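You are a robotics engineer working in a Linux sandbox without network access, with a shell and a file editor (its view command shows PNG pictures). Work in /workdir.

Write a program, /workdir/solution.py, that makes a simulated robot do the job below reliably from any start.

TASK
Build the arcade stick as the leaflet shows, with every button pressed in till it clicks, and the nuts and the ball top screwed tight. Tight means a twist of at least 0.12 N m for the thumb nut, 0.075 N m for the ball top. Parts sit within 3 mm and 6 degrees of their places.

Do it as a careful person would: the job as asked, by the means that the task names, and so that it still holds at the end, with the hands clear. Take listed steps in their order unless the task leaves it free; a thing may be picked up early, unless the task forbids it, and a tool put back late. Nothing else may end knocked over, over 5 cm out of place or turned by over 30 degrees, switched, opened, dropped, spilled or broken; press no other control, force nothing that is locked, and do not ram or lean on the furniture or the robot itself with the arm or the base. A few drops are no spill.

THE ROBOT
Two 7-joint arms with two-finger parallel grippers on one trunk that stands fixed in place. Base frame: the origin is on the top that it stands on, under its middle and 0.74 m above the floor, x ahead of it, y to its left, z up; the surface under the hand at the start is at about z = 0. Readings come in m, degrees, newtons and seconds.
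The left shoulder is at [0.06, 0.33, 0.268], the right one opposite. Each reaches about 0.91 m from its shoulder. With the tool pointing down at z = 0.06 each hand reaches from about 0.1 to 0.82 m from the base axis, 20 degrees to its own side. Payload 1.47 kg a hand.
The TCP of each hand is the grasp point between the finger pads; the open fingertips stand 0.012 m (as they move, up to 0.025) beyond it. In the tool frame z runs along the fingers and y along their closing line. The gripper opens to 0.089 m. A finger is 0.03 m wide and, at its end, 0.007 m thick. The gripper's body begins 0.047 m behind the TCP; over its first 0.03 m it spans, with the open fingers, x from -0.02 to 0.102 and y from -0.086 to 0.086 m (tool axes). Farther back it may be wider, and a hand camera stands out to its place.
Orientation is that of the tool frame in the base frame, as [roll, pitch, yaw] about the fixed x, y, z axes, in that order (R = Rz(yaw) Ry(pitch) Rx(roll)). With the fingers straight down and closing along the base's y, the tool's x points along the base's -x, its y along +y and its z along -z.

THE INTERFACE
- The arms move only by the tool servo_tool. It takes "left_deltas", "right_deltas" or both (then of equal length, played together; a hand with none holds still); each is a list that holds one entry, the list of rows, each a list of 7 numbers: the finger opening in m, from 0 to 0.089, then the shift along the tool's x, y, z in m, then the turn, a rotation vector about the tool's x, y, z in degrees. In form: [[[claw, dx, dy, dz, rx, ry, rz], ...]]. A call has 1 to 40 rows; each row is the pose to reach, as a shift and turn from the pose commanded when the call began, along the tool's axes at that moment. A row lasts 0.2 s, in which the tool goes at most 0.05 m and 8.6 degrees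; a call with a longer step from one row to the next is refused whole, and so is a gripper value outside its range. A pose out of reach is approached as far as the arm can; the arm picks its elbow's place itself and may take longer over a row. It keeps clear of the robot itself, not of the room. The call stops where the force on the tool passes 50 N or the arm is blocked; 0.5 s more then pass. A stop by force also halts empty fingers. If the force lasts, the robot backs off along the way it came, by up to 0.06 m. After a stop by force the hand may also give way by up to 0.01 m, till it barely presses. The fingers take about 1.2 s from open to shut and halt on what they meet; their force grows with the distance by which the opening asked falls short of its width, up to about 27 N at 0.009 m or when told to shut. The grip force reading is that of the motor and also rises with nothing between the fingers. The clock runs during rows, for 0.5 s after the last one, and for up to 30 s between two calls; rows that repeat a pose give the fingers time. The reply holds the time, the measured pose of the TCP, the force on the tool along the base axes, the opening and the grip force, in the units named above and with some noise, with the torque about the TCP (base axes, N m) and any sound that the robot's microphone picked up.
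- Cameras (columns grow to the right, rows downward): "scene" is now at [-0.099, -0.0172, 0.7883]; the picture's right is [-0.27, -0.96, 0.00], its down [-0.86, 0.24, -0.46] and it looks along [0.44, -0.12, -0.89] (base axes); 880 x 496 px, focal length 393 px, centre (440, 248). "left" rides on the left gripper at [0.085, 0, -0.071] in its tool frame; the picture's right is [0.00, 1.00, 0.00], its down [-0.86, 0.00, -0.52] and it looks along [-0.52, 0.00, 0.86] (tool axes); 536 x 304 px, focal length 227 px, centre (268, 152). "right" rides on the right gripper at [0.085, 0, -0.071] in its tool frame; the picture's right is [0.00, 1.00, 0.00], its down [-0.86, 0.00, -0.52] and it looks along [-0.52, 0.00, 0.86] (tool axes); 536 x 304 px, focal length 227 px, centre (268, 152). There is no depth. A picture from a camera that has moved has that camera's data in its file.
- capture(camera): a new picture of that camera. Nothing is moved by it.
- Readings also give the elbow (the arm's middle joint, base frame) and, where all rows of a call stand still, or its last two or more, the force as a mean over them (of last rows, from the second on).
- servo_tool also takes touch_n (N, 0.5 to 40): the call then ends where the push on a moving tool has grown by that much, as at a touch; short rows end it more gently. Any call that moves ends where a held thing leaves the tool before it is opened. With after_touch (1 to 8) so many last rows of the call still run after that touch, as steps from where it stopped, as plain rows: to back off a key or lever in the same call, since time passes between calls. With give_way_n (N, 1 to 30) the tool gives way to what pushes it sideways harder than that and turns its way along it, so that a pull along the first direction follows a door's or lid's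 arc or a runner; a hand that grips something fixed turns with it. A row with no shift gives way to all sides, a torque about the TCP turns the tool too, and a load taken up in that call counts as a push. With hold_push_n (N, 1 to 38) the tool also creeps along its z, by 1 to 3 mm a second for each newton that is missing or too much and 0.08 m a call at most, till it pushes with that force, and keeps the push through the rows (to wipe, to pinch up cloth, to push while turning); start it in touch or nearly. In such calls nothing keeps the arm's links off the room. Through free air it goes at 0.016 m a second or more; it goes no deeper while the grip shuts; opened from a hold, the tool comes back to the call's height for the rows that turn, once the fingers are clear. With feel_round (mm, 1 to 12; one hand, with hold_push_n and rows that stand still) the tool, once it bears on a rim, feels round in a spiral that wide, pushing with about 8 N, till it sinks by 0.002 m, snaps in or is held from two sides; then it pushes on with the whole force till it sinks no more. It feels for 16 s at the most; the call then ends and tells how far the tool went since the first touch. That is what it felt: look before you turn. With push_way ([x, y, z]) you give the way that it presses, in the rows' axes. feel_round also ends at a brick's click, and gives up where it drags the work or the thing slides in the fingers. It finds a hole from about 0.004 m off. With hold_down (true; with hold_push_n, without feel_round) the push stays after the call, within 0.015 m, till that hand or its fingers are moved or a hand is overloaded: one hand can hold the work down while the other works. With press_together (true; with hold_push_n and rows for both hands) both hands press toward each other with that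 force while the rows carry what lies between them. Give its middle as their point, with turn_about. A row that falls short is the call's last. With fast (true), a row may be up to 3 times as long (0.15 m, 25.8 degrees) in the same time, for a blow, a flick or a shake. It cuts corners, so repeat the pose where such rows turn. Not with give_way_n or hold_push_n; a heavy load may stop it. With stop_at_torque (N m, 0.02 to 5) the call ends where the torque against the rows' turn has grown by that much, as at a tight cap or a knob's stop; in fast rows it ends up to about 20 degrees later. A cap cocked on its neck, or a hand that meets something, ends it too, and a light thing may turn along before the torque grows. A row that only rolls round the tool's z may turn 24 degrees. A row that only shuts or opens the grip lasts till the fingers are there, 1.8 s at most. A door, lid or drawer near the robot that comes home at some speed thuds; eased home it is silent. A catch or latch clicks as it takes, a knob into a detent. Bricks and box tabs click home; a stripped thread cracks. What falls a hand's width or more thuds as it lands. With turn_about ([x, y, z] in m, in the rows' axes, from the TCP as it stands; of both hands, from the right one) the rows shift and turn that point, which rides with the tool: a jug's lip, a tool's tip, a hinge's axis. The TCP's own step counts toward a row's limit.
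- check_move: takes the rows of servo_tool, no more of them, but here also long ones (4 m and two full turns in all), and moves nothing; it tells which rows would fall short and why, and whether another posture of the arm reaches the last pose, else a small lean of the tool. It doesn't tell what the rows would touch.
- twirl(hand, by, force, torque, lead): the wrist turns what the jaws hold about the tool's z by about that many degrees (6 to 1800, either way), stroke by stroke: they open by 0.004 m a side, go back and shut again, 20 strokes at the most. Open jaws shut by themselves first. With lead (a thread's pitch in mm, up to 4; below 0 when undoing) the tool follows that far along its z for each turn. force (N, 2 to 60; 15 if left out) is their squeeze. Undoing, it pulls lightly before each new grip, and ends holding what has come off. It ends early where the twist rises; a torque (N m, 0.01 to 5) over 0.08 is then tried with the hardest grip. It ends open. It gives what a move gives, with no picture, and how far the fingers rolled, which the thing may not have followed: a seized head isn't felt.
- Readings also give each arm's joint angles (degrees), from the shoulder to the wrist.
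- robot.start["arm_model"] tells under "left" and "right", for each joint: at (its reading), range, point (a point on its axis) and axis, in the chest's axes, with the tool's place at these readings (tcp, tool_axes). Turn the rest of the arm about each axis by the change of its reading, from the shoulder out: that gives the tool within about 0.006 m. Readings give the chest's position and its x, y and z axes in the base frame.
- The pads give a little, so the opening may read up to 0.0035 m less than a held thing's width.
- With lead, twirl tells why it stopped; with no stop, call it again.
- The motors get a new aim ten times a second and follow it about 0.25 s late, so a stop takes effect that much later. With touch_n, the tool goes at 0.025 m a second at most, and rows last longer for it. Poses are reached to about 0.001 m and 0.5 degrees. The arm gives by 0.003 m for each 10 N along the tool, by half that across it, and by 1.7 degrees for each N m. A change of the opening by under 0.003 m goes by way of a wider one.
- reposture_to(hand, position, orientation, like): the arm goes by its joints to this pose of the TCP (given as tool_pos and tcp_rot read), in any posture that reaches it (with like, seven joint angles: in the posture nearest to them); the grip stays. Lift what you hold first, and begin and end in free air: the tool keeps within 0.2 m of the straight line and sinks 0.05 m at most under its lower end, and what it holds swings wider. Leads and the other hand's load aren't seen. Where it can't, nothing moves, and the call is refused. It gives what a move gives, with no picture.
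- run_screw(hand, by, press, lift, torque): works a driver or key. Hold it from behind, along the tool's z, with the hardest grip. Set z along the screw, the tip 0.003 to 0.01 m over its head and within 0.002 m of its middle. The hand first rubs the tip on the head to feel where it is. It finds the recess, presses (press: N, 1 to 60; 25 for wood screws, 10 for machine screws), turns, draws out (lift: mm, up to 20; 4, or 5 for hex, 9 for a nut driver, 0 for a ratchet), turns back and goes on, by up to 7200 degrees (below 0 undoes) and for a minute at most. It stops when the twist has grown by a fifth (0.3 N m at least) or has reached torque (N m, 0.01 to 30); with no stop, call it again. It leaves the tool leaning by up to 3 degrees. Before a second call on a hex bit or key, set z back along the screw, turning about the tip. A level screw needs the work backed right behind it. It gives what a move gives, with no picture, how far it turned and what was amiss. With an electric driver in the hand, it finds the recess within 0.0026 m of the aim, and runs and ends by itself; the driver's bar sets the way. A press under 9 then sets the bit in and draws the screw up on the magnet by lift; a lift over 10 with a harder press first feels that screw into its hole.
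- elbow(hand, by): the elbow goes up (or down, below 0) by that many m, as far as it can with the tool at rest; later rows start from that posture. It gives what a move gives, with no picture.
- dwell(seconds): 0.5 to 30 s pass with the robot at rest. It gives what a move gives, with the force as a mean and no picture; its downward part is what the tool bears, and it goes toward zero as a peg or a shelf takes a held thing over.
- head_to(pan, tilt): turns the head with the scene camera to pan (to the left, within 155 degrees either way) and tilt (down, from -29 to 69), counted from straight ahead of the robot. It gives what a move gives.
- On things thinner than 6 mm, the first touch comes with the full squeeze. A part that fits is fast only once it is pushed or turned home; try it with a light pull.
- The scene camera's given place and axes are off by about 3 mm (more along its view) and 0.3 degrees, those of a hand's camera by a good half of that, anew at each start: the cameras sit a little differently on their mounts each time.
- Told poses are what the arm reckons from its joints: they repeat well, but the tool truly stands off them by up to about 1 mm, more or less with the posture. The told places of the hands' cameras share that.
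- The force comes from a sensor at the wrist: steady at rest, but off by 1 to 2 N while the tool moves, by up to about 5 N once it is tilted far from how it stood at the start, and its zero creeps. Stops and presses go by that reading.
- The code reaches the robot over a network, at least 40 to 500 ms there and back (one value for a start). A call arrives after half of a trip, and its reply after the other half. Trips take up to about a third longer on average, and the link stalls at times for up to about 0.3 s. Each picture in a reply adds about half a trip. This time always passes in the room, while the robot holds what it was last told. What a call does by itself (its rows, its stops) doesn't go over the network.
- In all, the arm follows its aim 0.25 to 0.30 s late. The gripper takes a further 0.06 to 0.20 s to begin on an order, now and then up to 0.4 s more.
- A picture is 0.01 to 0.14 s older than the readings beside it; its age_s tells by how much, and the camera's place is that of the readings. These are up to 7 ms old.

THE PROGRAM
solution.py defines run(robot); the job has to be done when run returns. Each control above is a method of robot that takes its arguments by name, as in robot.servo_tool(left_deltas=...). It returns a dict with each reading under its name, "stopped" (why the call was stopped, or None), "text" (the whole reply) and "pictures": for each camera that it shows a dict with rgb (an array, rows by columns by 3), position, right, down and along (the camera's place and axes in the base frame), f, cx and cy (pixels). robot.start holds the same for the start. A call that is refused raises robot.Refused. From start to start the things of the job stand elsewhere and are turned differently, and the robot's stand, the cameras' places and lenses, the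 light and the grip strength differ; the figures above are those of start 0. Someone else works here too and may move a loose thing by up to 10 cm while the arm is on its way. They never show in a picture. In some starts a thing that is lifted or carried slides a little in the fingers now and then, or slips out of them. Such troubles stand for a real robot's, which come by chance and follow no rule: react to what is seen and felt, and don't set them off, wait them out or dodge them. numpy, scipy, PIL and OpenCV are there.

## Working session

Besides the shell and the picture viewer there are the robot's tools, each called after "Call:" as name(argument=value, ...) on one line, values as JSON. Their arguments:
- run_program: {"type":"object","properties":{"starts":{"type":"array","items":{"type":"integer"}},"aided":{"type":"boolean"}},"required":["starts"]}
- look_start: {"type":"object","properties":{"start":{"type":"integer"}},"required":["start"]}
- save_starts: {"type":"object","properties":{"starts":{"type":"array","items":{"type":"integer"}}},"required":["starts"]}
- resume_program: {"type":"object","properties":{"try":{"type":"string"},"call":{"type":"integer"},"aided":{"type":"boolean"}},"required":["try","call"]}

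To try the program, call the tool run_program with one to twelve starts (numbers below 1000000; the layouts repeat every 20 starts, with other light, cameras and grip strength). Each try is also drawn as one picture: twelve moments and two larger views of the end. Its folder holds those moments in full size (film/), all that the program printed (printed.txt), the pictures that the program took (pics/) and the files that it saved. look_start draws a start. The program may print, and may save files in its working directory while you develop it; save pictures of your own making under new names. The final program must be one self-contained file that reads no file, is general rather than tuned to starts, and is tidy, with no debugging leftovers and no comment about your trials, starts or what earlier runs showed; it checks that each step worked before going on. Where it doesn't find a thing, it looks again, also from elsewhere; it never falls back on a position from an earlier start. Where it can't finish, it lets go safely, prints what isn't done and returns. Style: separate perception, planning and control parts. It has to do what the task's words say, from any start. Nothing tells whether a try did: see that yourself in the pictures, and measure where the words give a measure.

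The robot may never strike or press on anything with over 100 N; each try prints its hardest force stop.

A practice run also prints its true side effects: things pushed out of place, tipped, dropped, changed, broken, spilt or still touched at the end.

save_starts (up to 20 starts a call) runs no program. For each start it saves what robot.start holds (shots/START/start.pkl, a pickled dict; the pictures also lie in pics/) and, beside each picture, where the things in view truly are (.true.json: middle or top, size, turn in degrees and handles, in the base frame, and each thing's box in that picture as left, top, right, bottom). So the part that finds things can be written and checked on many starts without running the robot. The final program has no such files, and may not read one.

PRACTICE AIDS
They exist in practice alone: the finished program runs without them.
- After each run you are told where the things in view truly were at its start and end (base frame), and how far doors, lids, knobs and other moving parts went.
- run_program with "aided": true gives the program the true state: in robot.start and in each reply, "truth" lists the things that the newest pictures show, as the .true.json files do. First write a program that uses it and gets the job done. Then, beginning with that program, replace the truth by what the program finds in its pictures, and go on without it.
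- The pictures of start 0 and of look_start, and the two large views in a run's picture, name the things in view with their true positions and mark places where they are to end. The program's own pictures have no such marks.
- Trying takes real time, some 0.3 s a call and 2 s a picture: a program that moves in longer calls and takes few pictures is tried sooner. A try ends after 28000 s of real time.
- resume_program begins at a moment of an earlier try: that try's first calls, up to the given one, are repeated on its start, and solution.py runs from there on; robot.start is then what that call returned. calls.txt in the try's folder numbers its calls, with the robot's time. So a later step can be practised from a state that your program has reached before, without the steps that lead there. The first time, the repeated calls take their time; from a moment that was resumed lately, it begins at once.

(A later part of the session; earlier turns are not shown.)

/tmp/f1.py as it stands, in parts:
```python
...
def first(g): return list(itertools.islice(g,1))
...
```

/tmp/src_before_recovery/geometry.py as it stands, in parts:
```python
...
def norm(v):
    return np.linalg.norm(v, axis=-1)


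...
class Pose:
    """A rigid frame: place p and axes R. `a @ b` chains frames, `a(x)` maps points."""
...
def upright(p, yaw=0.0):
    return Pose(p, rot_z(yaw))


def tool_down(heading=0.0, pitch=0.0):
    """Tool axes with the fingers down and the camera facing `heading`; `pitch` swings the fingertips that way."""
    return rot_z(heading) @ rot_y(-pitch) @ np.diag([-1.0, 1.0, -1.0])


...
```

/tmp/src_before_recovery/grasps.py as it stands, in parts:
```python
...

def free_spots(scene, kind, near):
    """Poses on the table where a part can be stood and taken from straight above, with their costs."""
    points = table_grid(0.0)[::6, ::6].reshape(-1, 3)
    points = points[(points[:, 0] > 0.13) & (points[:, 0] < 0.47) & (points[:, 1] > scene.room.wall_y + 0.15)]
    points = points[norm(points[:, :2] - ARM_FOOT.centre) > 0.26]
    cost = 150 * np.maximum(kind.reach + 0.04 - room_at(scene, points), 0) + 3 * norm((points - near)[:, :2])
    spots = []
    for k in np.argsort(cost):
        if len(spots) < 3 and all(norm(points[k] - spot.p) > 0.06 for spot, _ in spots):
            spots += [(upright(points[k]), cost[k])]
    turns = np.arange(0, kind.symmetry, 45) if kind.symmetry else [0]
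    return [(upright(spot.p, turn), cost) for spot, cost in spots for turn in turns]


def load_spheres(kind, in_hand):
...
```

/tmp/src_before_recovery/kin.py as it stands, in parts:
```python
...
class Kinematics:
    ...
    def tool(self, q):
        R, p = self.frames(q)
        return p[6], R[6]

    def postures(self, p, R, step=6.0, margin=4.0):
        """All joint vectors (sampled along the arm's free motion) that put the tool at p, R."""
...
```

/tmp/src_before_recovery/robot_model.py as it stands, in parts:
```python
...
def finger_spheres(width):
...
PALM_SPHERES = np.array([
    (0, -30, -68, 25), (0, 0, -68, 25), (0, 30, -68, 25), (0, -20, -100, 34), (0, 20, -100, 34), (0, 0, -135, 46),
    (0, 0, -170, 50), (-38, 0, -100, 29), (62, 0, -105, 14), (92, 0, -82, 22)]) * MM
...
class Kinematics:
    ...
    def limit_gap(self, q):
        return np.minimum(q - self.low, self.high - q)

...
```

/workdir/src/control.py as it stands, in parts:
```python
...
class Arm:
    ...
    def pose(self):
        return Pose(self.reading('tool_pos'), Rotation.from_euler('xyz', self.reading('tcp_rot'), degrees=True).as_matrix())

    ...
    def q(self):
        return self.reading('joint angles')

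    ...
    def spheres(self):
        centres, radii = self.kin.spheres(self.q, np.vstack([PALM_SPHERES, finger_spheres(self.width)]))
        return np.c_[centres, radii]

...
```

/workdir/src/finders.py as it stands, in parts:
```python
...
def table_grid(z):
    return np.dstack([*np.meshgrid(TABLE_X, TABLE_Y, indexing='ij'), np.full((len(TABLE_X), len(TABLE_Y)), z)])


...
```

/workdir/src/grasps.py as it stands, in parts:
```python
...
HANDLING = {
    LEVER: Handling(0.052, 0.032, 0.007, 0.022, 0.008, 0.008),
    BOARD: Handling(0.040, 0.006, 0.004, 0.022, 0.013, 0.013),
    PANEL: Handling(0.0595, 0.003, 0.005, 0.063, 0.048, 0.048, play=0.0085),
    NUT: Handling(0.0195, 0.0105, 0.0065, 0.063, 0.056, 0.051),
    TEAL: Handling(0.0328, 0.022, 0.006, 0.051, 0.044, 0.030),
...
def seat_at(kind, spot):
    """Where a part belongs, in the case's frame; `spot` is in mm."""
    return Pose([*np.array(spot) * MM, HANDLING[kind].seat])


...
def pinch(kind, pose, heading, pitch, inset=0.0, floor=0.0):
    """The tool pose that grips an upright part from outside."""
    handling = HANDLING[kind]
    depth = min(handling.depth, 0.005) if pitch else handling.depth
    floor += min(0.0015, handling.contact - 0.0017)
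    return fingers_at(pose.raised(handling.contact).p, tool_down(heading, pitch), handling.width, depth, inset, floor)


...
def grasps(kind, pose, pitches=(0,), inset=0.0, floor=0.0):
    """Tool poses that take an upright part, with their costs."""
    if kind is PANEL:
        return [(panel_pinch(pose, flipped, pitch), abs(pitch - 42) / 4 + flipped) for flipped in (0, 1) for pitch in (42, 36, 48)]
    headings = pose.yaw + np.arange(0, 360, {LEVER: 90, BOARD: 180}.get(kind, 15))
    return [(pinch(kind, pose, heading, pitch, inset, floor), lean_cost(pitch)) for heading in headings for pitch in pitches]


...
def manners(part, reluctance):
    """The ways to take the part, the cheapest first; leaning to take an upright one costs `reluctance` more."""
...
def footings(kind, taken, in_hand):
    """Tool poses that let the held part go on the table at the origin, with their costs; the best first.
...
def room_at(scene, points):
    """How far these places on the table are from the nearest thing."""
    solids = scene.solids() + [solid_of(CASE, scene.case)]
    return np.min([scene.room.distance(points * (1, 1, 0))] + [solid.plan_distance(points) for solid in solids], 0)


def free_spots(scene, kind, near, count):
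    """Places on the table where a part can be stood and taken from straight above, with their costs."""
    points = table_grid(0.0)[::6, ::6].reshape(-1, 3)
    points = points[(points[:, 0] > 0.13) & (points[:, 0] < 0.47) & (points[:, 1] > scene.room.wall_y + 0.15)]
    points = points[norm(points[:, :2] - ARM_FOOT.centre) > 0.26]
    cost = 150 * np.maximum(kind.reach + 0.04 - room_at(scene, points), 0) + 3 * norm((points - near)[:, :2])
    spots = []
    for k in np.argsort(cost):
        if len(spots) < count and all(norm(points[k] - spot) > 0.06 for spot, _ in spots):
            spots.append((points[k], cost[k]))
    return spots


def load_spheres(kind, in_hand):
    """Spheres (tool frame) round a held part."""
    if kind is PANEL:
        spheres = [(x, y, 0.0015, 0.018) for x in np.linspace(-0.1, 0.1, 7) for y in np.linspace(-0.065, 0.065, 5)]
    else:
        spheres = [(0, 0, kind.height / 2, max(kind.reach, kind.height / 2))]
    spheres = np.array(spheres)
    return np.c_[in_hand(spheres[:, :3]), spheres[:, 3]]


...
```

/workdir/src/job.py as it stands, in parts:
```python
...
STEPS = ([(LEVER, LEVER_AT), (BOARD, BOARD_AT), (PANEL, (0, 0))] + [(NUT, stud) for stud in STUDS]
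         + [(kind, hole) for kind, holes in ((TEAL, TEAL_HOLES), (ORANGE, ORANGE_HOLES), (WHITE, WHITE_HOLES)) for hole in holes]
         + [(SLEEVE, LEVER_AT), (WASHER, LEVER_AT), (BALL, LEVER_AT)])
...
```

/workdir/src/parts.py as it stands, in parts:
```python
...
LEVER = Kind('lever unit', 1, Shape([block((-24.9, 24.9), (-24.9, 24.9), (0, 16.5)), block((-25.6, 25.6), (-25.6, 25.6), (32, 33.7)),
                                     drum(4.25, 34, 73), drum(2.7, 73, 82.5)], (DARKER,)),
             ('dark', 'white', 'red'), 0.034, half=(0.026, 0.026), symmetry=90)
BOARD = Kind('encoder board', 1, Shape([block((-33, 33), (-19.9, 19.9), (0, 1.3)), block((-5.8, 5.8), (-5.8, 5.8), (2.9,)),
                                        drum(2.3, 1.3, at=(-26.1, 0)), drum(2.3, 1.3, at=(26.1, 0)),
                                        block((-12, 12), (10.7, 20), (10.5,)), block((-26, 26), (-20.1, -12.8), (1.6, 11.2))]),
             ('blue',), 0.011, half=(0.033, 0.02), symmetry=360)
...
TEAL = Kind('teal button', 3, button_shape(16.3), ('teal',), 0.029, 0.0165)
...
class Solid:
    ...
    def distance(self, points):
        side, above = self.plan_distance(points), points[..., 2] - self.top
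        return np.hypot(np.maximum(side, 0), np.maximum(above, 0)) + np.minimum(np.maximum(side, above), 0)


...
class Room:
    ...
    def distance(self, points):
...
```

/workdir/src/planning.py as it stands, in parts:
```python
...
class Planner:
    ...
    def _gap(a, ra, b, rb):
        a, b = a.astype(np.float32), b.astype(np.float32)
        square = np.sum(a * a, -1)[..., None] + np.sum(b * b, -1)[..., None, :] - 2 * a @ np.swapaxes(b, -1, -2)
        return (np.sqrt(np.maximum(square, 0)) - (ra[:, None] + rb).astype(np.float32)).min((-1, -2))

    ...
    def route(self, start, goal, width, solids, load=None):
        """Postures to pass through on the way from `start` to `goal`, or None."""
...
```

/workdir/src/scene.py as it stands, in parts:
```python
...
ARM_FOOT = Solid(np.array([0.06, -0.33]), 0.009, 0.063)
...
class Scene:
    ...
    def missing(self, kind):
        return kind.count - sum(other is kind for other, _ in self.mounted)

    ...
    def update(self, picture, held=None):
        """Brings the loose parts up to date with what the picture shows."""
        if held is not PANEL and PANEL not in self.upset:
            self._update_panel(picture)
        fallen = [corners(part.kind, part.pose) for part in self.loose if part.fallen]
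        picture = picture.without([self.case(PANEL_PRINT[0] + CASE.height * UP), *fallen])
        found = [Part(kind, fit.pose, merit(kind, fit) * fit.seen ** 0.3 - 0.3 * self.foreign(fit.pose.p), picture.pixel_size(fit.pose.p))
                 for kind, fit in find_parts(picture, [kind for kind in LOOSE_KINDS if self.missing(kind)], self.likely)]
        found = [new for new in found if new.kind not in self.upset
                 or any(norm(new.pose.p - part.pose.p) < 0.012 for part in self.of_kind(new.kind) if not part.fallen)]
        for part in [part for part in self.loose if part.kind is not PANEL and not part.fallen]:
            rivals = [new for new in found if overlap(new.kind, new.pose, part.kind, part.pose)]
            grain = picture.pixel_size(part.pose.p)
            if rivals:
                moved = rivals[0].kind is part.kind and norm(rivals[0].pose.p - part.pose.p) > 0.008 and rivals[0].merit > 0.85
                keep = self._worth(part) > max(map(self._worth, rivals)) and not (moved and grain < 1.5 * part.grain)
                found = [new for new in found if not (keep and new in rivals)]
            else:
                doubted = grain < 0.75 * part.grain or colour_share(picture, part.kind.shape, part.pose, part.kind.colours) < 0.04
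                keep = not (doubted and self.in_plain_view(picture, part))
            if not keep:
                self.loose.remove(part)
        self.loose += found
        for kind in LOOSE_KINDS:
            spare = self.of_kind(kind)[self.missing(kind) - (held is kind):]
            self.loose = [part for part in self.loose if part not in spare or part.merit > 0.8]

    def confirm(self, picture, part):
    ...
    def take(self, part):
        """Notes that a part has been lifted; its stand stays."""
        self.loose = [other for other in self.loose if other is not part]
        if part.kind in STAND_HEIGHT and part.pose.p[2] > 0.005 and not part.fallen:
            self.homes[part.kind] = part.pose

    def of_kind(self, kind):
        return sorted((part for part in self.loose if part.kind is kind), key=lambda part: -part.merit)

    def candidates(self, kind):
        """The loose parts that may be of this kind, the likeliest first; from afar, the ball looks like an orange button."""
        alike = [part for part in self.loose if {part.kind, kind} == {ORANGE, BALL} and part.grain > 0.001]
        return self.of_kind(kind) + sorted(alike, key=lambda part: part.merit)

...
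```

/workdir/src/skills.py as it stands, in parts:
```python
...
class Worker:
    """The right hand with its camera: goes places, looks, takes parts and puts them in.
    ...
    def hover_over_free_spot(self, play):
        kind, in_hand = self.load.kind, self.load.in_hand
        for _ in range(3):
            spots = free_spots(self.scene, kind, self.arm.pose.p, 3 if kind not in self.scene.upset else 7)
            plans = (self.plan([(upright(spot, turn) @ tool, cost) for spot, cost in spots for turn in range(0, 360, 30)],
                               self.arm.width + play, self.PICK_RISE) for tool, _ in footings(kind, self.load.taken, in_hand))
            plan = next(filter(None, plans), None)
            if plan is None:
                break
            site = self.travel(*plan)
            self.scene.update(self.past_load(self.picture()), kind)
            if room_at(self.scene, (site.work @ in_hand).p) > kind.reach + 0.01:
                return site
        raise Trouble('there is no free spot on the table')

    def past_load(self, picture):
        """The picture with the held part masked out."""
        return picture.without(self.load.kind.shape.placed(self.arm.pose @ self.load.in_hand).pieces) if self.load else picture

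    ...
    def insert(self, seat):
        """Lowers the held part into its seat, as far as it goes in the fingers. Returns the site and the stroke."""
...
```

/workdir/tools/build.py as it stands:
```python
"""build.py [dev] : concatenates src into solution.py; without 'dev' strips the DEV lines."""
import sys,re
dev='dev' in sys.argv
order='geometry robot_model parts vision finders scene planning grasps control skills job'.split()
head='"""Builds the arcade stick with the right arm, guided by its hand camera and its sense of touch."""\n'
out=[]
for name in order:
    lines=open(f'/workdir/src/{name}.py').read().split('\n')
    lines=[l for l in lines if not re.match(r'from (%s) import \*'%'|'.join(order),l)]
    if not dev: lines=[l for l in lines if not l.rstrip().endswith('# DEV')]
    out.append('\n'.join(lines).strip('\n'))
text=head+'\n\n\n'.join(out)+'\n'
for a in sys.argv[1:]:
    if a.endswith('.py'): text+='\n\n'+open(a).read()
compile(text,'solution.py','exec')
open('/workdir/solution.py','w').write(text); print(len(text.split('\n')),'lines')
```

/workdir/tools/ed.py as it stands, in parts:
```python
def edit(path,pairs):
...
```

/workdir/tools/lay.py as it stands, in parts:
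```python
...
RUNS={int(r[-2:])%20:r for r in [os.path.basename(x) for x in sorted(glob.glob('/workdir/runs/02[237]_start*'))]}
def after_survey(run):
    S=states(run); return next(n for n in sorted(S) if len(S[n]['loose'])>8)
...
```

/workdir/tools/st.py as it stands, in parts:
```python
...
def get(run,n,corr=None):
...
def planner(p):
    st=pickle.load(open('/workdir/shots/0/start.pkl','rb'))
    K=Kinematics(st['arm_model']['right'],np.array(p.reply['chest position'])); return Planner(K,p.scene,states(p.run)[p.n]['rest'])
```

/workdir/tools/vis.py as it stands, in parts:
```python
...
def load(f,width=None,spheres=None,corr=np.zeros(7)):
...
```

```bash
cd /workdir && python3 - <<'E'
import sys; sys.path.insert(0,'tools')
from ed import edit
edit('grasps.py',[
(('def free_spots(','def load_spheres'),
'''def free_spots(scene, kind, near):
    """Yields places on the table where there is room to stand a part, with their costs; the best first."""
    points = table_grid(0.0)[::6, ::6].reshape(-1, 3)
    points = points[(points[:, 0] > 0.13) & (points[:, 0] < 0.47) & (points[:, 1] > scene.room.wall_y + 0.15)]
    points = points[(norm(points[:, :2] - ARM_FOOT.centre) > 0.26) & (room_at(scene, points) > kind.reach + 0.012)]
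    cost = 150 * np.maximum(kind.reach + 0.04 - room_at(scene, points), 0) + 3 * norm((points - near)[:, :2])
    given = []
    for k in np.argsort(cost):
        if all(norm(points[k] - spot) > 0.05 for spot in given):
            given.append(points[k])
            yield points[k], cost[k]


'''),
])
edit('skills.py',[
('''            spots = free_spots(self.scene, kind, self.arm.pose.p, 3 if kind not in self.scene.upset else 7)
''','''            spots = (entry for entry in free_spots(self.scene, kind, self.arm.pose.p) if self.can_take_at(kind, entry[0]))
            spots = list(itertools.islice(spots, 7 if kind in self.scene.upset else 3))
'''),
('''                               self.arm.width + play, self.PICK_RISE) for tool, _ in footings(kind, self.load.taken, in_hand))
''','''                               self.arm.width + play, self.PICK_RISE) for tool, _ in footings(kind, self.load.taken, in_hand) if spots)
'''),
('''    def past_load(self, picture):''','''    def can_take_at(self, kind, spot):
        """Whether a part that stood on this spot could be taken from straight above, however it is turned."""
        handling, solids = HANDLING[kind], self.scene.solids()
        sites = (self.planner.sites(grasps(kind, upright(spot, yaw)), None, handling.width + handling.play, solids, self.PICK_RISE)
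                 for yaw in range(0, min(kind.symmetry, 180) or 1, 45))
        return all(any(site.cost < 5 for site in itertools.islice(ways, 1)) for ways in sites)

    def past_load(self, picture):'''),
])
edit('scene.py',[
('''            spare = self.of_kind(kind)[self.missing(kind) - (held is kind):]
            self.loose = [part for part in self.loose if part not in spare or part.merit > 0.8]
''','''            ranked, wanted = self.of_kind(kind), self.missing(kind) - (held is kind)
            for spare in ranked[wanted:]:
                if spare.merit <= 0.8 or any(norm(spare.pose.p - part.pose.p) < 0.03 for part in ranked[:wanted]):
                    self.loose.remove(spare)
'''),
])
E
cat tools/reach.py tools/lay.py tools/par.sh; grep -n "teal" runs/023_start59/log.txt | head
```

```text
import sys; sys.path.insert(0,'/workdir/tools')
from lay import *
def best(P,options,q0,width,solids,rise,load=None,spin=0,slanted=False):
    for site in itertools.islice(P.sites(options,q0,width,solids,rise,load,spin,slanted),8):
        if P.route(q0,site.q,width,P.scene.solids(),load) is not None: return site
SEATS=False
def show(a): return f"{a and round(a.cost,1)}{'f' if a and a.q[5]<15 else ''}{'b' if a and abs(a.q[1])>62 else ''}"
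def layout(l,limit=7.0):
    run=RUNS[l]; p=get(run,after_survey(run)); P=planner(p); sc=p.scene; sc.room.wall_y=round(sc.case.p[1],2)-0.414
    q0=next(P.sites([(Pose(sc.case.p+(0.04,0.03,.17),tool_down(h)),0) for h in (150,180,210)],None,.04,[],0)).q
    out=[]; seats=[]
    for kind,spot in STEPS:
        own=[x for x in sc.candidates(kind) if x.kind is kind]; h=HANDLING[kind]; seat=seat_at(kind,spot)
        if own:
            part=own[0]; w=h.width+h.play
            a=best(P,grasps(kind,part.pose,False),q0,w,sc.solids(part),.095)
            if a is None or a.cost>limit:
                b=best(P,grasps(kind,part.pose,True),q0,w,sc.solids(part),.095,slanted=True) if kind is not PANEL else None
                if a is None and b is None and kind is not PANEL: b=best(P,grasps(kind,part.pose,True,-.007),q0,h.width+.008,sc.solids(part),.095,slanted=True); out.append('NARROW')
                out.append(f"{kind.name[:6]}{(part.pose.p[:2]*1000).round().astype(int).tolist()} {show(a)}/{show(b)}")
            sc.take(part)
        if not SEATS: sc.mounted.append((kind,seat)); continue
        entry=sc.case@entry_to(kind,seat); tools=[t for t,_ in grasps(kind,entry)]
        r=[best(P,with_view_of(sc,tools),q0,h.width+(.009 if kind in THREADS else .002),sc.solids(),.13-h.enters,None,st/2) for st in ((280,160) if kind in THREADS else (0,))]
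        if min(x.cost if x else 99 for x in r)>limit: seats.append(f"{kind.name[:3]}{tuple(map(int,spot))} "+'/'.join(map(show,r)))
        sc.mounted.append((kind,seat))
    print(l,'; '.join(out),'|| SEATS','; '.join(seats),flush=True)
if __name__=='__main__':
    for l in eval(sys.argv[1]): 
        if l in RUNS: layout(l)
import sys; sys.path.insert(0,'/workdir/tools')
from st import *
RUNS={int(r[-2:])%20:r for r in [os.path.basename(x) for x in sorted(glob.glob('/workdir/runs/02[237]_start*'))]}
def after_survey(run):
    S=states(run); return next(n for n in sorted(S) if len(S[n]['loose'])>8)
if __name__=='__main__':
    for l,r in sorted(RUNS.items()):
        s=states(r)[after_survey(r)]; names=[a[0] for a in s['loose']]
        off={k.name:names.count(k.name)-k.count for k in LOOSE_KINDS if names.count(k.name)!=k.count}
        near=[(a[0][:6],*(a[1][:2]*1000).round().astype(int).tolist(),int(1000*norm(a[1][:2]-ARM_FOOT.centre))) for a in s['loose'] if norm(a[1][:2]-ARM_FOOT.centre)<.14]
        print(l,round(s['room'][0],3),round(s['case'][0][1]-s['room'][0],3),[round(x[2],3) for x in s['room'][1]],off,near)
#!/bin/bash
export OMP_NUM_THREADS=1 OPENBLAS_NUM_THREADS=1
python3 /workdir/tools/$1 'range(0,20,2)' > /tmp/r0.txt 2>&1 & python3 /workdir/tools/$1 'range(1,20,2)' > /tmp/r1.txt 2>&1; wait; sort -n -s /tmp/r0.txt /tmp/r1.txt
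16:   teal button 3 [(349, -281, np.float64(1.07)), (83, -412, np.float64(0.99)), (267, -425, np.float64(1.11))]
190:STEP teal button [2 2] 318 628.8
191: approach teal button [ 269.68 -423.52    0.  ]  7.2
195: hover teal button 2.5 0.0
210:   sits teal button [-0.03 -0.  ] 0.59 1.0 colour 0.86
211:STEP teal button [40 10] 342 659.7
212: approach teal button [ 349.82 -281.22    0.  ]  0.7
216: hover teal button 1.5 0.0
230:   sits teal button [0.02 0.19] 0.57 0.97 colour 0.86
231:STEP teal button [78  6] 365 689.4
```

```bash
cd /workdir && cat > tools/reach.py <<'E'
import sys; sys.path.insert(0,'/workdir/tools')
from lay import *
def best(P,options,q0,width,solids,rise,load=None,spin=0,slanted=False):
    for site in itertools.islice(P.sites(options,q0,width,solids,rise,load,spin,slanted),8):
        if P.route(q0,site.q,width,P.scene.solids(),load) is not None: return site
def show(a): return f"{a and round(a.cost,1)}{'f' if a and a.q[5]<15 else ''}{'b' if a and abs(a.q[1])>62 else ''}"
def setup(l):
    run=RUNS[l]; p=get(run,after_survey(run)); P=planner(p); sc=p.scene; sc.room.wall_y=round(sc.case.p[1],2)-0.414
    q0=next(P.sites([(Pose(sc.case.p+(0.04,0.03,.17),tool_down(h)),0) for h in (150,180,210)],None,.04,[],0)).q
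    return p,P,sc,q0
def layout(l,limit=8.0):
    p,P,sc,q0=setup(l); out=[]
    for kind,spot in STEPS:
        own=[x for x in sc.candidates(kind) if x.kind is kind]; seat=seat_at(kind,spot)
        if own:
            part=own[0]; r=[]
            for m in manners(part,3):
                r.append(best(P,m.options,q0,m.width+m.play,sc.solids(part),.095,slanted=not m.direct))
                if r[-1] and r[-1].cost<limit: break
            else: out.append(f"{kind.name[:6]}{(part.pose.p[:2]*1000).round().astype(int).tolist()} "+'/'.join(map(show,r)))
            sc.take(part)
        sc.mounted.append((kind,seat))
    print(l,'; '.join(out),flush=True)
if __name__=='__main__':
    for l in eval(sys.argv[1]):
        if l in RUNS: layout(l)
E
time tools/par.sh reach.py; python3 tools/lay.py | cut -c1-220
```

```text
0 
1 
2 
3 
4 
5 
6 
7 
8 
10 
11 
12 
13 
14 
15 shaft [154, -316] None/None/15.9b
16 
17 
18 
19 teal b[83, -412] None/None/None
0 -0.496 0.416 [np.float64(0.528), np.float64(0.54)] {} [('teal b', 116, -216, 126)]
1 -0.599 0.418 [np.float64(0.513), np.float64(0.535)] {} [('white ', 104, -425, 104)]
2 -0.792 0.412 [np.float64(0.533), np.float64(0.538)] {'dust washer': -1} [('white ', 153, -272, 109)]
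3 -0.792 0.412 [np.float64(0.53), np.float64(0.53)] {} []
4 -0.698 0.418 [np.float64(0.538), np.float64(0.54)] {'thumb nut': -1} []
5 -0.7 0.419 [np.float64(0.533), np.float64(0.535)] {'encoder board': -1, 'shaft sleeve': 1} []
6 -0.792 0.413 [np.float64(0.533), np.float64(0.533)] {} []
7 -0.597 0.416 [np.float64(0.535), np.float64(0.535)] {'encoder board': -1} [('teal b', 161, -379, 111), ('orange', 90, -222, 112)]
8 -0.602 0.421 [np.float64(0.538), np.float64(0.545)] {} []
10 -0.792 0.413 [np.float64(0.53), np.float64(0.538)] {} []
11 -0.805 0.423 [np.float64(0.53), np.float64(0.535)] {} []
12 -0.545 0.414 [np.float64(0.533), np.float64(0.535)] {'shaft sleeve': 1} []
13 -0.695 0.414 [np.float64(0.533), np.float64(0.535)] {'lever unit': -1} [('orange', 98, -442, 118)]
14 -0.495 0.415 [np.float64(0.535), np.float64(0.543)] {} []
15 -0.794 0.416 [np.float64(0.538), np.float64(0.54)] {'dust washer': -1} [('shaft ', 154, -316, 95)]
16 -0.7 0.421 [np.float64(0.533), np.float64(0.535)] {'shaft sleeve': 1} []
17 -0.598 0.418 [np.float64(0.538), np.float64(0.54)] {'shaft sleeve': 2, 'dust washer': -1} [('orange', 188, -353, 129)]
18 -0.698 0.418 [np.float64(0.525), np.float64(0.533)] {} []
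19 -0.497 0.417 [np.float64(0.533), np.float64(0.538)] {} [('teal b', 83, -412, 85), ('orange', 195, -337, 135), ('white ', 139, -285, 91)]
real	1m32.973s
user	2m48.211s
sys	0m13.986s
```

```bash
cd /workdir && cat > /tmp/a.py <<'E'
import sys; sys.path.insert(0,'/workdir/tools')
from reach import *
p,P,sc,q0=setup(19)
part=[x for x in sc.loose if x.kind is TEAL and x.pose.p[0]<.1][0]
print(sc.room.wall_y,[(x.kind.name,(x.pose.p[:2]*1000).round()) for x in sc.loose if norm(x.pose.p-part.pose.p)<.2])
def parts_of_slack(q,width,solids):
    k=P.kin; hand=np.vstack([PALM_SPHERES,finger_spheres(width)]); c,r=k.spheres(q,hand); nl=len(k.link_of); link_of=np.r_[k.link_of,np.full(len(hand),6)]
    out={}
    g=sc.room.distance(c)-r; out['wall_link']=g[:,:nl][:,k.link_of>0].min(1); out['wall_hand']=g[:,nl:].min(1)
    out['floor_link']=(c[...,2]-r)[:,:nl][:,k.link_of>0].min(1)-.09
    out['solids']=np.min([(s.distance(c[:,nl:])-r[nl:]).min(1) for s in solids],0)
    out['guard']=P._gap(c[:,link_of>0],r[link_of>0],k.foot_guard[None,:3],k.foot_guard[None,3])
    out['rest']=P._gap(c[:,link_of>0],r[link_of>0],P.rest_of_robot[:,:3],P.rest_of_robot[:,3])
    for nm,(a,b) in dict(s04=(link_of<=1,link_of>=4),s13=(link_of==1,link_of==3),s25=(link_of==2,link_of>=5),s36=(link_of==3,link_of==6)).items():
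        out[nm]=P._gap(c[:,a],r[a],c[:,b],r[b])
    return out
need=dict(wall_link=.012,wall_hand=.004,floor_link=.014,solids=.0005,guard=.022,rest=.022,s04=.022,s13=.022,s25=.022,s36=.022)
rows=[]
for inset in (-.007,0,.007):
  for pitch in (0,-20,-35,-48,-58,20,30,36,48,58):
    for h in range(0,360,10):
        t=pinch(TEAL,part.pose,h,pitch,inset); q=P.kin.postures(t)
        q=q[(P.kin.limit_gap(q)>P.LIMIT_MARGIN).all(1)]
        if not len(q): continue
        o=parts_of_slack(q,.0328+.008,sc.solids(part)); m=np.min([o[k]-need[k] for k in need],0); i=m.argmax()
        rows.append((m[i],inset,pitch,h,q[i].round(),{k:round(float(o[k][i]-need[k])*1000,1) for k in need if o[k][i]-need[k]<.004}))
for r in sorted(rows,key=lambda r:-r[0])[:14]: print(round(r[0]*1000,1),*r[1:])
E
python3 /tmp/a.py
```

```text
-0.494 [('teal button', array([  83., -412.])), ('teal button', array([ 267., -425.])), ('orange button', array([ 195., -337.])), ('white button', array([ 139., -285.]))]
-9.2 -0.007 -48 350 [ 72.  23. -91. 168.  10.  60. 152.] {'wall_link': -6.3, 'wall_hand': 1.3, 'solids': 3.1, 'guard': -9.2, 's04': -0.2}
-9.2 -0.007 48 170 [ 72.  23. -91. 168.  10.  60. -28.] {'wall_link': -6.3, 'wall_hand': 1.3, 'solids': 3.1, 'guard': -9.2}
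-12.0 0 -58 350 [ 50.  27. -67. 161.  10.  67. 152.] {'wall_link': -10.3, 'wall_hand': 0.1, 'floor_link': -8.6, 'solids': 1.5, 'guard': -12.0}
-12.0 0 58 170 [ 50.  27. -67. 161.  10.  67. -28.] {'wall_link': -10.3, 'wall_hand': 0.1, 'floor_link': -8.6, 'solids': 1.5, 'guard': -12.0}
-13.4 0 -48 350 [  79.   19. -100.  169.    4.   61.  156.] {'wall_link': -9.5, 'wall_hand': 2.1, 'solids': 3.1, 'guard': -13.4, 's04': -3.5}
-13.4 0 48 170 [  79.   19. -100.  169.    4.   61.  -24.] {'wall_link': -9.5, 'wall_hand': 2.1, 'solids': 3.1, 'guard': -13.4, 's04': 1.8}
-13.7 -0.007 -58 350 [-100. -105.  110.  153.   58.  114.  100.] {'wall_link': -13.3, 'wall_hand': -0.6, 'floor_link': -13.7, 'solids': 2.2, 'guard': -8.2}
-13.7 -0.007 58 170 [-100. -105.  110.  153.   58.  114.  -80.] {'wall_link': -13.3, 'wall_hand': -0.6, 'floor_link': -13.7, 'solids': 2.2, 'guard': -8.2}
-13.7 -0.007 -58 0 [-98. -79. 110. 158.  50.  92. 112.] {'floor_link': -13.7, 'solids': -0.3, 'guard': -12.4}
-13.7 -0.007 58 180 [ 87.  95. -69. 156.  56. 104. -76.] {'floor_link': -13.7, 'solids': -0.3, 'guard': -12.4}
-13.8 -0.007 36 170 [ 134.   22. -165.  178.  -10.   57.  -16.] {'wall_link': -13.7, 'wall_hand': 2.8, 'guard': -13.8, 's04': -2.8}
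-14.3 -0.007 -35 350 [ 101.   37. -117.  178.   23.   60.  140.] {'wall_link': 0.8, 'wall_hand': 3.0, 'guard': -14.3, 's04': -13.8}
-15.7 0.007 -58 350 [ 54.  27. -71. 162.  10.  67. 152.] {'wall_link': -9.7, 'wall_hand': 0.7, 'floor_link': -2.6, 'guard': -15.7, 's04': -0.9}
-15.7 0.007 58 170 [ 54.  27. -71. 162.  10.  67. -28.] {'wall_link': -9.7, 'wall_hand': 0.7, 'floor_link': -2.6, 'guard': -15.7, 's04': -0.9}
```

```bash
cd /workdir && python3 tools/build.py dev && cat > /tmp/a.py <<'E'
import sys; sys.path.insert(0,'/workdir/tools')
from st import *
p=get('034_start80',87); w=Worker.__new__(Worker); w.scene=p.scene; w.planner=planner(p)
for kind in (BOARD,LEVER,TEAL):
    t=time.time(); print(kind.name,[((s[:2]*1000).round().tolist(),round(c,1)) for s,c in itertools.islice((e for e in free_spots(w.scene,kind,p.tool.p) if w.can_take_at(kind,e[0])),7)],round(time.time()-t,1))
E
python3 /tmp/a.py
```

```text
2369 lines
encoder board [([440.0, -90.0], np.float64(2.3)), ([455.0, 165.0], np.float64(2.6)), ([365.0, -300.0], np.float64(4.9))] 1.1
lever unit [([455.0, 225.0], np.float64(1.7)), ([440.0, -90.0], np.float64(2.1)), ([455.0, 165.0], np.float64(2.3)), ([395.0, -120.0], np.float64(4.3)), ([365.0, -300.0], np.float64(4.6)), ([410.0, -330.0], np.float64(5.7))] 1.1
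teal button [([455.0, 225.0], np.float64(0.0)), ([455.0, 165.0], np.float64(0.2)), ([455.0, -60.0], np.float64(0.8)), ([425.0, -105.0], np.float64(1.0)), ([365.0, -300.0], np.float64(1.6)), ([395.0, 15.0], np.float64(2.1)), ([410.0, -330.0], np.float64(2.7))] 2.0
```

Call:
run_program(starts=[84,85,86,87], aided=true)

```text
start 84: the program ran to its end; ended at 1625 s after 947 calls; force stops 0; side effects: none; picture: runs/035_start84/film.png
truly, at the start (base frame, m): encoder board middle [0.4, 0.024, 0.006], turned -28.0 degrees; lever unit middle [0.411, -0.181, 0.042], turned -137.0 degrees; control panel middle [0.178, -0.057, 0.014], turned -5.0 degrees; shaft sleeve middle [0.423, -0.48, 0.019], turned 9.0 degrees; dust washer middle [0.502, -0.126, 0.011], turned 98.0 degrees; thumb nut middle [0.338, -0.436, 0.008], turned 177.0 degrees; thumb nut middle [0.264, -0.511, 0.008], turned -162.0 degrees; thumb nut middle [0.282, -0.426, 0.008], turned 119.0 degrees; orange button middle [0.506, -0.361, 0.014], turned 178.0 degrees; orange button middle [0.194, -0.503, 0.014], turned -121.0 degrees; orange button middle [0.344, -0.647, 0.014], turned 130.0 degrees; teal button middle [0.484, -0.493, 0.014], turned -56.0 degrees; teal button middle [0.537, -0.583, 0.014], turned 57.0 degrees; teal button middle [0.131, -0.584, 0.014], turned 164.0 degrees; white button middle [0.197, -0.593, 0.014], turned -140.0 degrees; white button middle [0.404, -0.296, 0.014], turned -64.0 degrees
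truly, at the end (base frame, m): encoder board middle [0.295, -0.32, 0.019], turned -90.0 degrees; lever unit middle [0.259, -0.222, 0.05], turned -90.0 degrees; control panel middle [0.266, -0.28, 0.05], turned -90.0 degrees; shaft sleeve middle [0.259, -0.222, 0.061], turned -164.0 degrees; dust washer middle [0.261, -0.221, 0.078], turned 81.0 degrees; thumb nut middle [0.202, -0.378, 0.059], turned 124.0 degrees; thumb nut middle [0.328, -0.182, 0.059], turned 79.0 degrees; thumb nut middle [0.202, -0.182, 0.059], turned 74.0 degrees; thumb nut middle [0.328, -0.378, 0.059], turned 34.0 degrees; orange button middle [0.23, -0.282, 0.045], turned 85.0 degrees; orange button middle [0.238, -0.32, 0.045], turned -121.0 degrees; orange button middle [0.234, -0.358, 0.045], turned 83.0 degrees; teal button middle [0.272, -0.358, 0.045], turned -29.0 degrees; teal button middle [0.268, -0.282, 0.045], turned 117.0 degrees; teal button middle [0.276, -0.32, 0.045], turned -94.0 degrees; white button middle [0.316, -0.338, 0.045], turned -79.0 degrees
trouble: the encoder board slipped out of the fingers 87
trouble: the dust washer slipped out of the fingers 630
trouble: no dust washer is to be seen within reach 941
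trouble: the arm was stopped: the place is out of reach 942
trouble: the arm was stopped: the place is out of reach 943
trouble: the arm was stopped: the place is out of reach 944
trouble: the arm was stopped: the place is out of reach 945
Stopped because the arm was stopped: the place is out of reach. Not done: dust washer, ball top.
The hand could not withdraw: the arm was stopped: the place is out of reach.

start 85: the program ran to its end; ended at 1358 s after 661 calls; force stops 0; side effects: none; picture: runs/035_start85/film.png
truly, at the start (base frame, m): encoder board middle [0.376, -0.043, 0.006], turned 65.0 degrees; lever unit middle [0.412, -0.153, 0.042], turned -31.0 degrees; control panel middle [0.203, -0.06, 0.014], turned -6.0 degrees; shaft sleeve middle [0.43, -0.375, 0.019], turned -179.0 degrees; dust washer middle [0.495, -0.051, 0.011], turned 103.0 degrees; thumb nut middle [0.491, -0.354, 0.008], turned -51.0 degrees; thumb nut middle [0.357, -0.43, 0.008], turned -87.0 degrees; thumb nut middle [0.391, -0.232, 0.008], turned -12.0 degrees; thumb nut middle [0.382, -0.595, 0.008], turned 157.0 degrees; orange button middle [0.288, -0.656, 0.014], turned 5.0 degrees; orange button middle [0.12, -0.577, 0.014], turned 162.0 degrees; orange button middle [0.471, -0.47, 0.014], turned -77.0 degrees; teal button middle [0.301, -0.512, 0.014], turned -64.0 degrees; teal button middle [0.162, -0.473, 0.014], turned -17.0 degrees; teal button middle [0.454, -0.288, 0.014], turned -144.0 degrees; white button middle [0.382, -0.481, 0.014], turned 28.0 degrees
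truly, at the end (base frame, m): encoder board middle [0.294, -0.32, 0.019], turned -90.0 degrees; lever unit middle [0.258, -0.221, 0.05], turned 1.0 degrees; control panel middle [0.264, -0.279, 0.05], turned -90.0 degrees; shaft sleeve middle [0.258, -0.222, 0.061], turned 2.0 degrees; dust washer middle [0.257, -0.221, 0.052], turned 82.0 degrees; thumb nut middle [0.327, -0.181, 0.059], turned 146.0 degrees; thumb nut middle [0.201, -0.377, 0.059], turned 179.0 degrees; thumb nut middle [0.201, -0.181, 0.059], turned 21.0 degrees; thumb nut middle [0.327, -0.377, 0.059], turned 142.0 degrees; orange button middle [0.236, -0.319, 0.045], turned 58.0 degrees; orange button middle [0.232, -0.357, 0.045], turned 121.0 degrees; orange button middle [0.228, -0.281, 0.045], turned -152.0 degrees; teal button middle [0.274, -0.319, 0.045], turned -17.0 degrees; teal button middle [0.266, -0.281, 0.045], turned 76.0 degrees; teal button middle [0.27, -0.357, 0.045], turned -146.0 degrees; white button middle [0.314, -0.337, 0.045], turned 51.0 degrees
The arcade stick is built.

start 86: the program ran to its end; ended at 1078 s after 624 calls; force stops 0; side effects: none; picture: runs/035_start86/film.png
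truly, at the start (base frame, m): encoder board middle [0.458, -0.38, 0.006], turned -108.0 degrees; lever unit middle [0.494, -0.285, 0.042], turned -118.0 degrees; control panel middle [0.246, -0.114, 0.014], turned -6.0 degrees; shaft sleeve middle [0.424, -0.304, 0.019], turned 137.0 degrees; dust washer middle [0.444, -0.144, 0.011], turned 86.0 degrees; thumb nut middle [0.18, -0.574, 0.008], turned 58.0 degrees; thumb nut middle [0.468, -0.634, 0.008], turned -30.0 degrees; thumb nut middle [0.493, -0.589, 0.008], turned 112.0 degrees; thumb nut middle [0.398, -0.618, 0.008], turned 158.0 degrees; orange button middle [0.358, -0.697, 0.014], turned 29.0 degrees; orange button middle [0.273, -0.595, 0.014], turned 14.0 degrees; orange button middle [0.477, -0.5, 0.014], turned -143.0 degrees; teal button middle [0.329, -0.577, 0.014], turned 3.0 degrees; teal button middle [0.246, -0.674, 0.014], turned 60.0 degrees; teal button middle [0.139, -0.463, 0.014], turned 60.0 degrees; white button middle [0.226, -0.739, 0.014], turned 155.0 degrees
truly, at the end (base frame, m): encoder board middle [0.296, -0.419, 0.019], turned -90.0 degrees; lever unit middle [0.259, -0.321, 0.05], turned -88.0 degrees; control panel middle [0.266, -0.379, 0.05], turned -90.0 degrees; shaft sleeve middle [0.26, -0.322, 0.061], turned -39.0 degrees; dust washer middle [0.26, -0.322, 0.052], turned 88.0 degrees; thumb nut middle [0.202, -0.282, 0.059], turned 12.0 degrees; thumb nut middle [0.329, -0.477, 0.059], turned -76.0 degrees; thumb nut middle [0.328, -0.281, 0.059], turned 44.0 degrees; orange button middle [0.238, -0.419, 0.045], turned -19.0 degrees; orange button middle [0.23, -0.381, 0.045], turned -60.0 degrees; orange button middle [0.235, -0.457, 0.045], turned -147.0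 degrees; teal button middle [0.273, -0.457, 0.045], turned 17.0 degrees; teal button middle [0.268, -0.381, 0.045], turned 110.0 degrees; teal button middle [0.276, -0.419, 0.045], turned -169.0 degrees; white button middle [0.316, -0.371, 0.045], turned -41.0 degrees; white button middle [0.316, -0.404, 0.045], turned -168.0 degrees
The arcade stick is built.

start 87: the program ran to its end; ended at 1179 s after 669 calls; force stops 0; side effects: none; picture: runs/035_start87/film.png
truly, at the start (base frame, m): encoder board middle [0.389, 0.134, 0.006], turned -122.0 degrees; lever unit middle [0.405, -0.122, 0.042], turned -62.0 degrees; control panel middle [0.196, 0.048, 0.014], turned 5.0 degrees; shaft sleeve middle [0.499, -0.231, 0.019], turned -145.0 degrees; dust washer middle [0.499, -0.086, 0.011], turned 93.0 degrees; thumb nut middle [0.409, -0.514, 0.008], turned -176.0 degrees; thumb nut middle [0.319, -0.401, 0.008], turned -86.0 degrees; thumb nut middle [0.281, -0.326, 0.008], turned -113.0 degrees; orange button middle [0.418, -0.362, 0.014], turned -88.0 degrees; orange button middle [0.09, -0.221, 0.014], turned 83.0 degrees; teal button middle [0.303, -0.457, 0.014], turned 78.0 degrees; teal button middle [0.448, -0.279, 0.014], turned 21.0 degrees; white button middle [0.037, -0.177, 0.014], turned 36.0 degrees; white button middle [0.417, -0.46, 0.014], turned 97.0 degrees; white button middle [0.15, -0.189, 0.014], turned -28.0 degrees; ball top middle [0.404, -0.222, 0.016], turned -169.0 degrees
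truly, at the end (base frame, m): encoder board middle [0.294, -0.219, 0.019], turned -90.0 degrees; lever unit middle [0.258, -0.121, 0.05], turned 1.0 degrees; control panel middle [0.264, -0.179, 0.05], turned -90.0 degrees; shaft sleeve middle [0.258, -0.121, 0.061], turned -54.0 degrees; dust washer middle [0.258, -0.121, 0.052], turned 128.0 degrees; thumb nut middle [0.201, -0.277, 0.059], turned -144.0 degrees; thumb nut middle [0.327, -0.278, 0.059], turned -158.0 degrees; thumb nut middle [0.327, -0.082, 0.059], turned -140.0 degrees; thumb nut middle [0.201, -0.081, 0.059], turned 174.0 degrees; orange button middle [0.236, -0.219, 0.045], turned 14.0 degrees; orange button middle [0.228, -0.181, 0.045], turned -150.0 degrees; orange button middle [0.232, -0.257, 0.045], turned 99.0 degrees; teal button middle [0.274, -0.219, 0.045], turned -174.0 degrees; teal button middle [0.27, -0.257, 0.045], turned -78.0 degrees; teal button middle [0.266, -0.181, 0.045], turned 56.0 degrees; white button middle [0.314, -0.237, 0.045], turned 49.0 degrees
The arcade stick is built.
```

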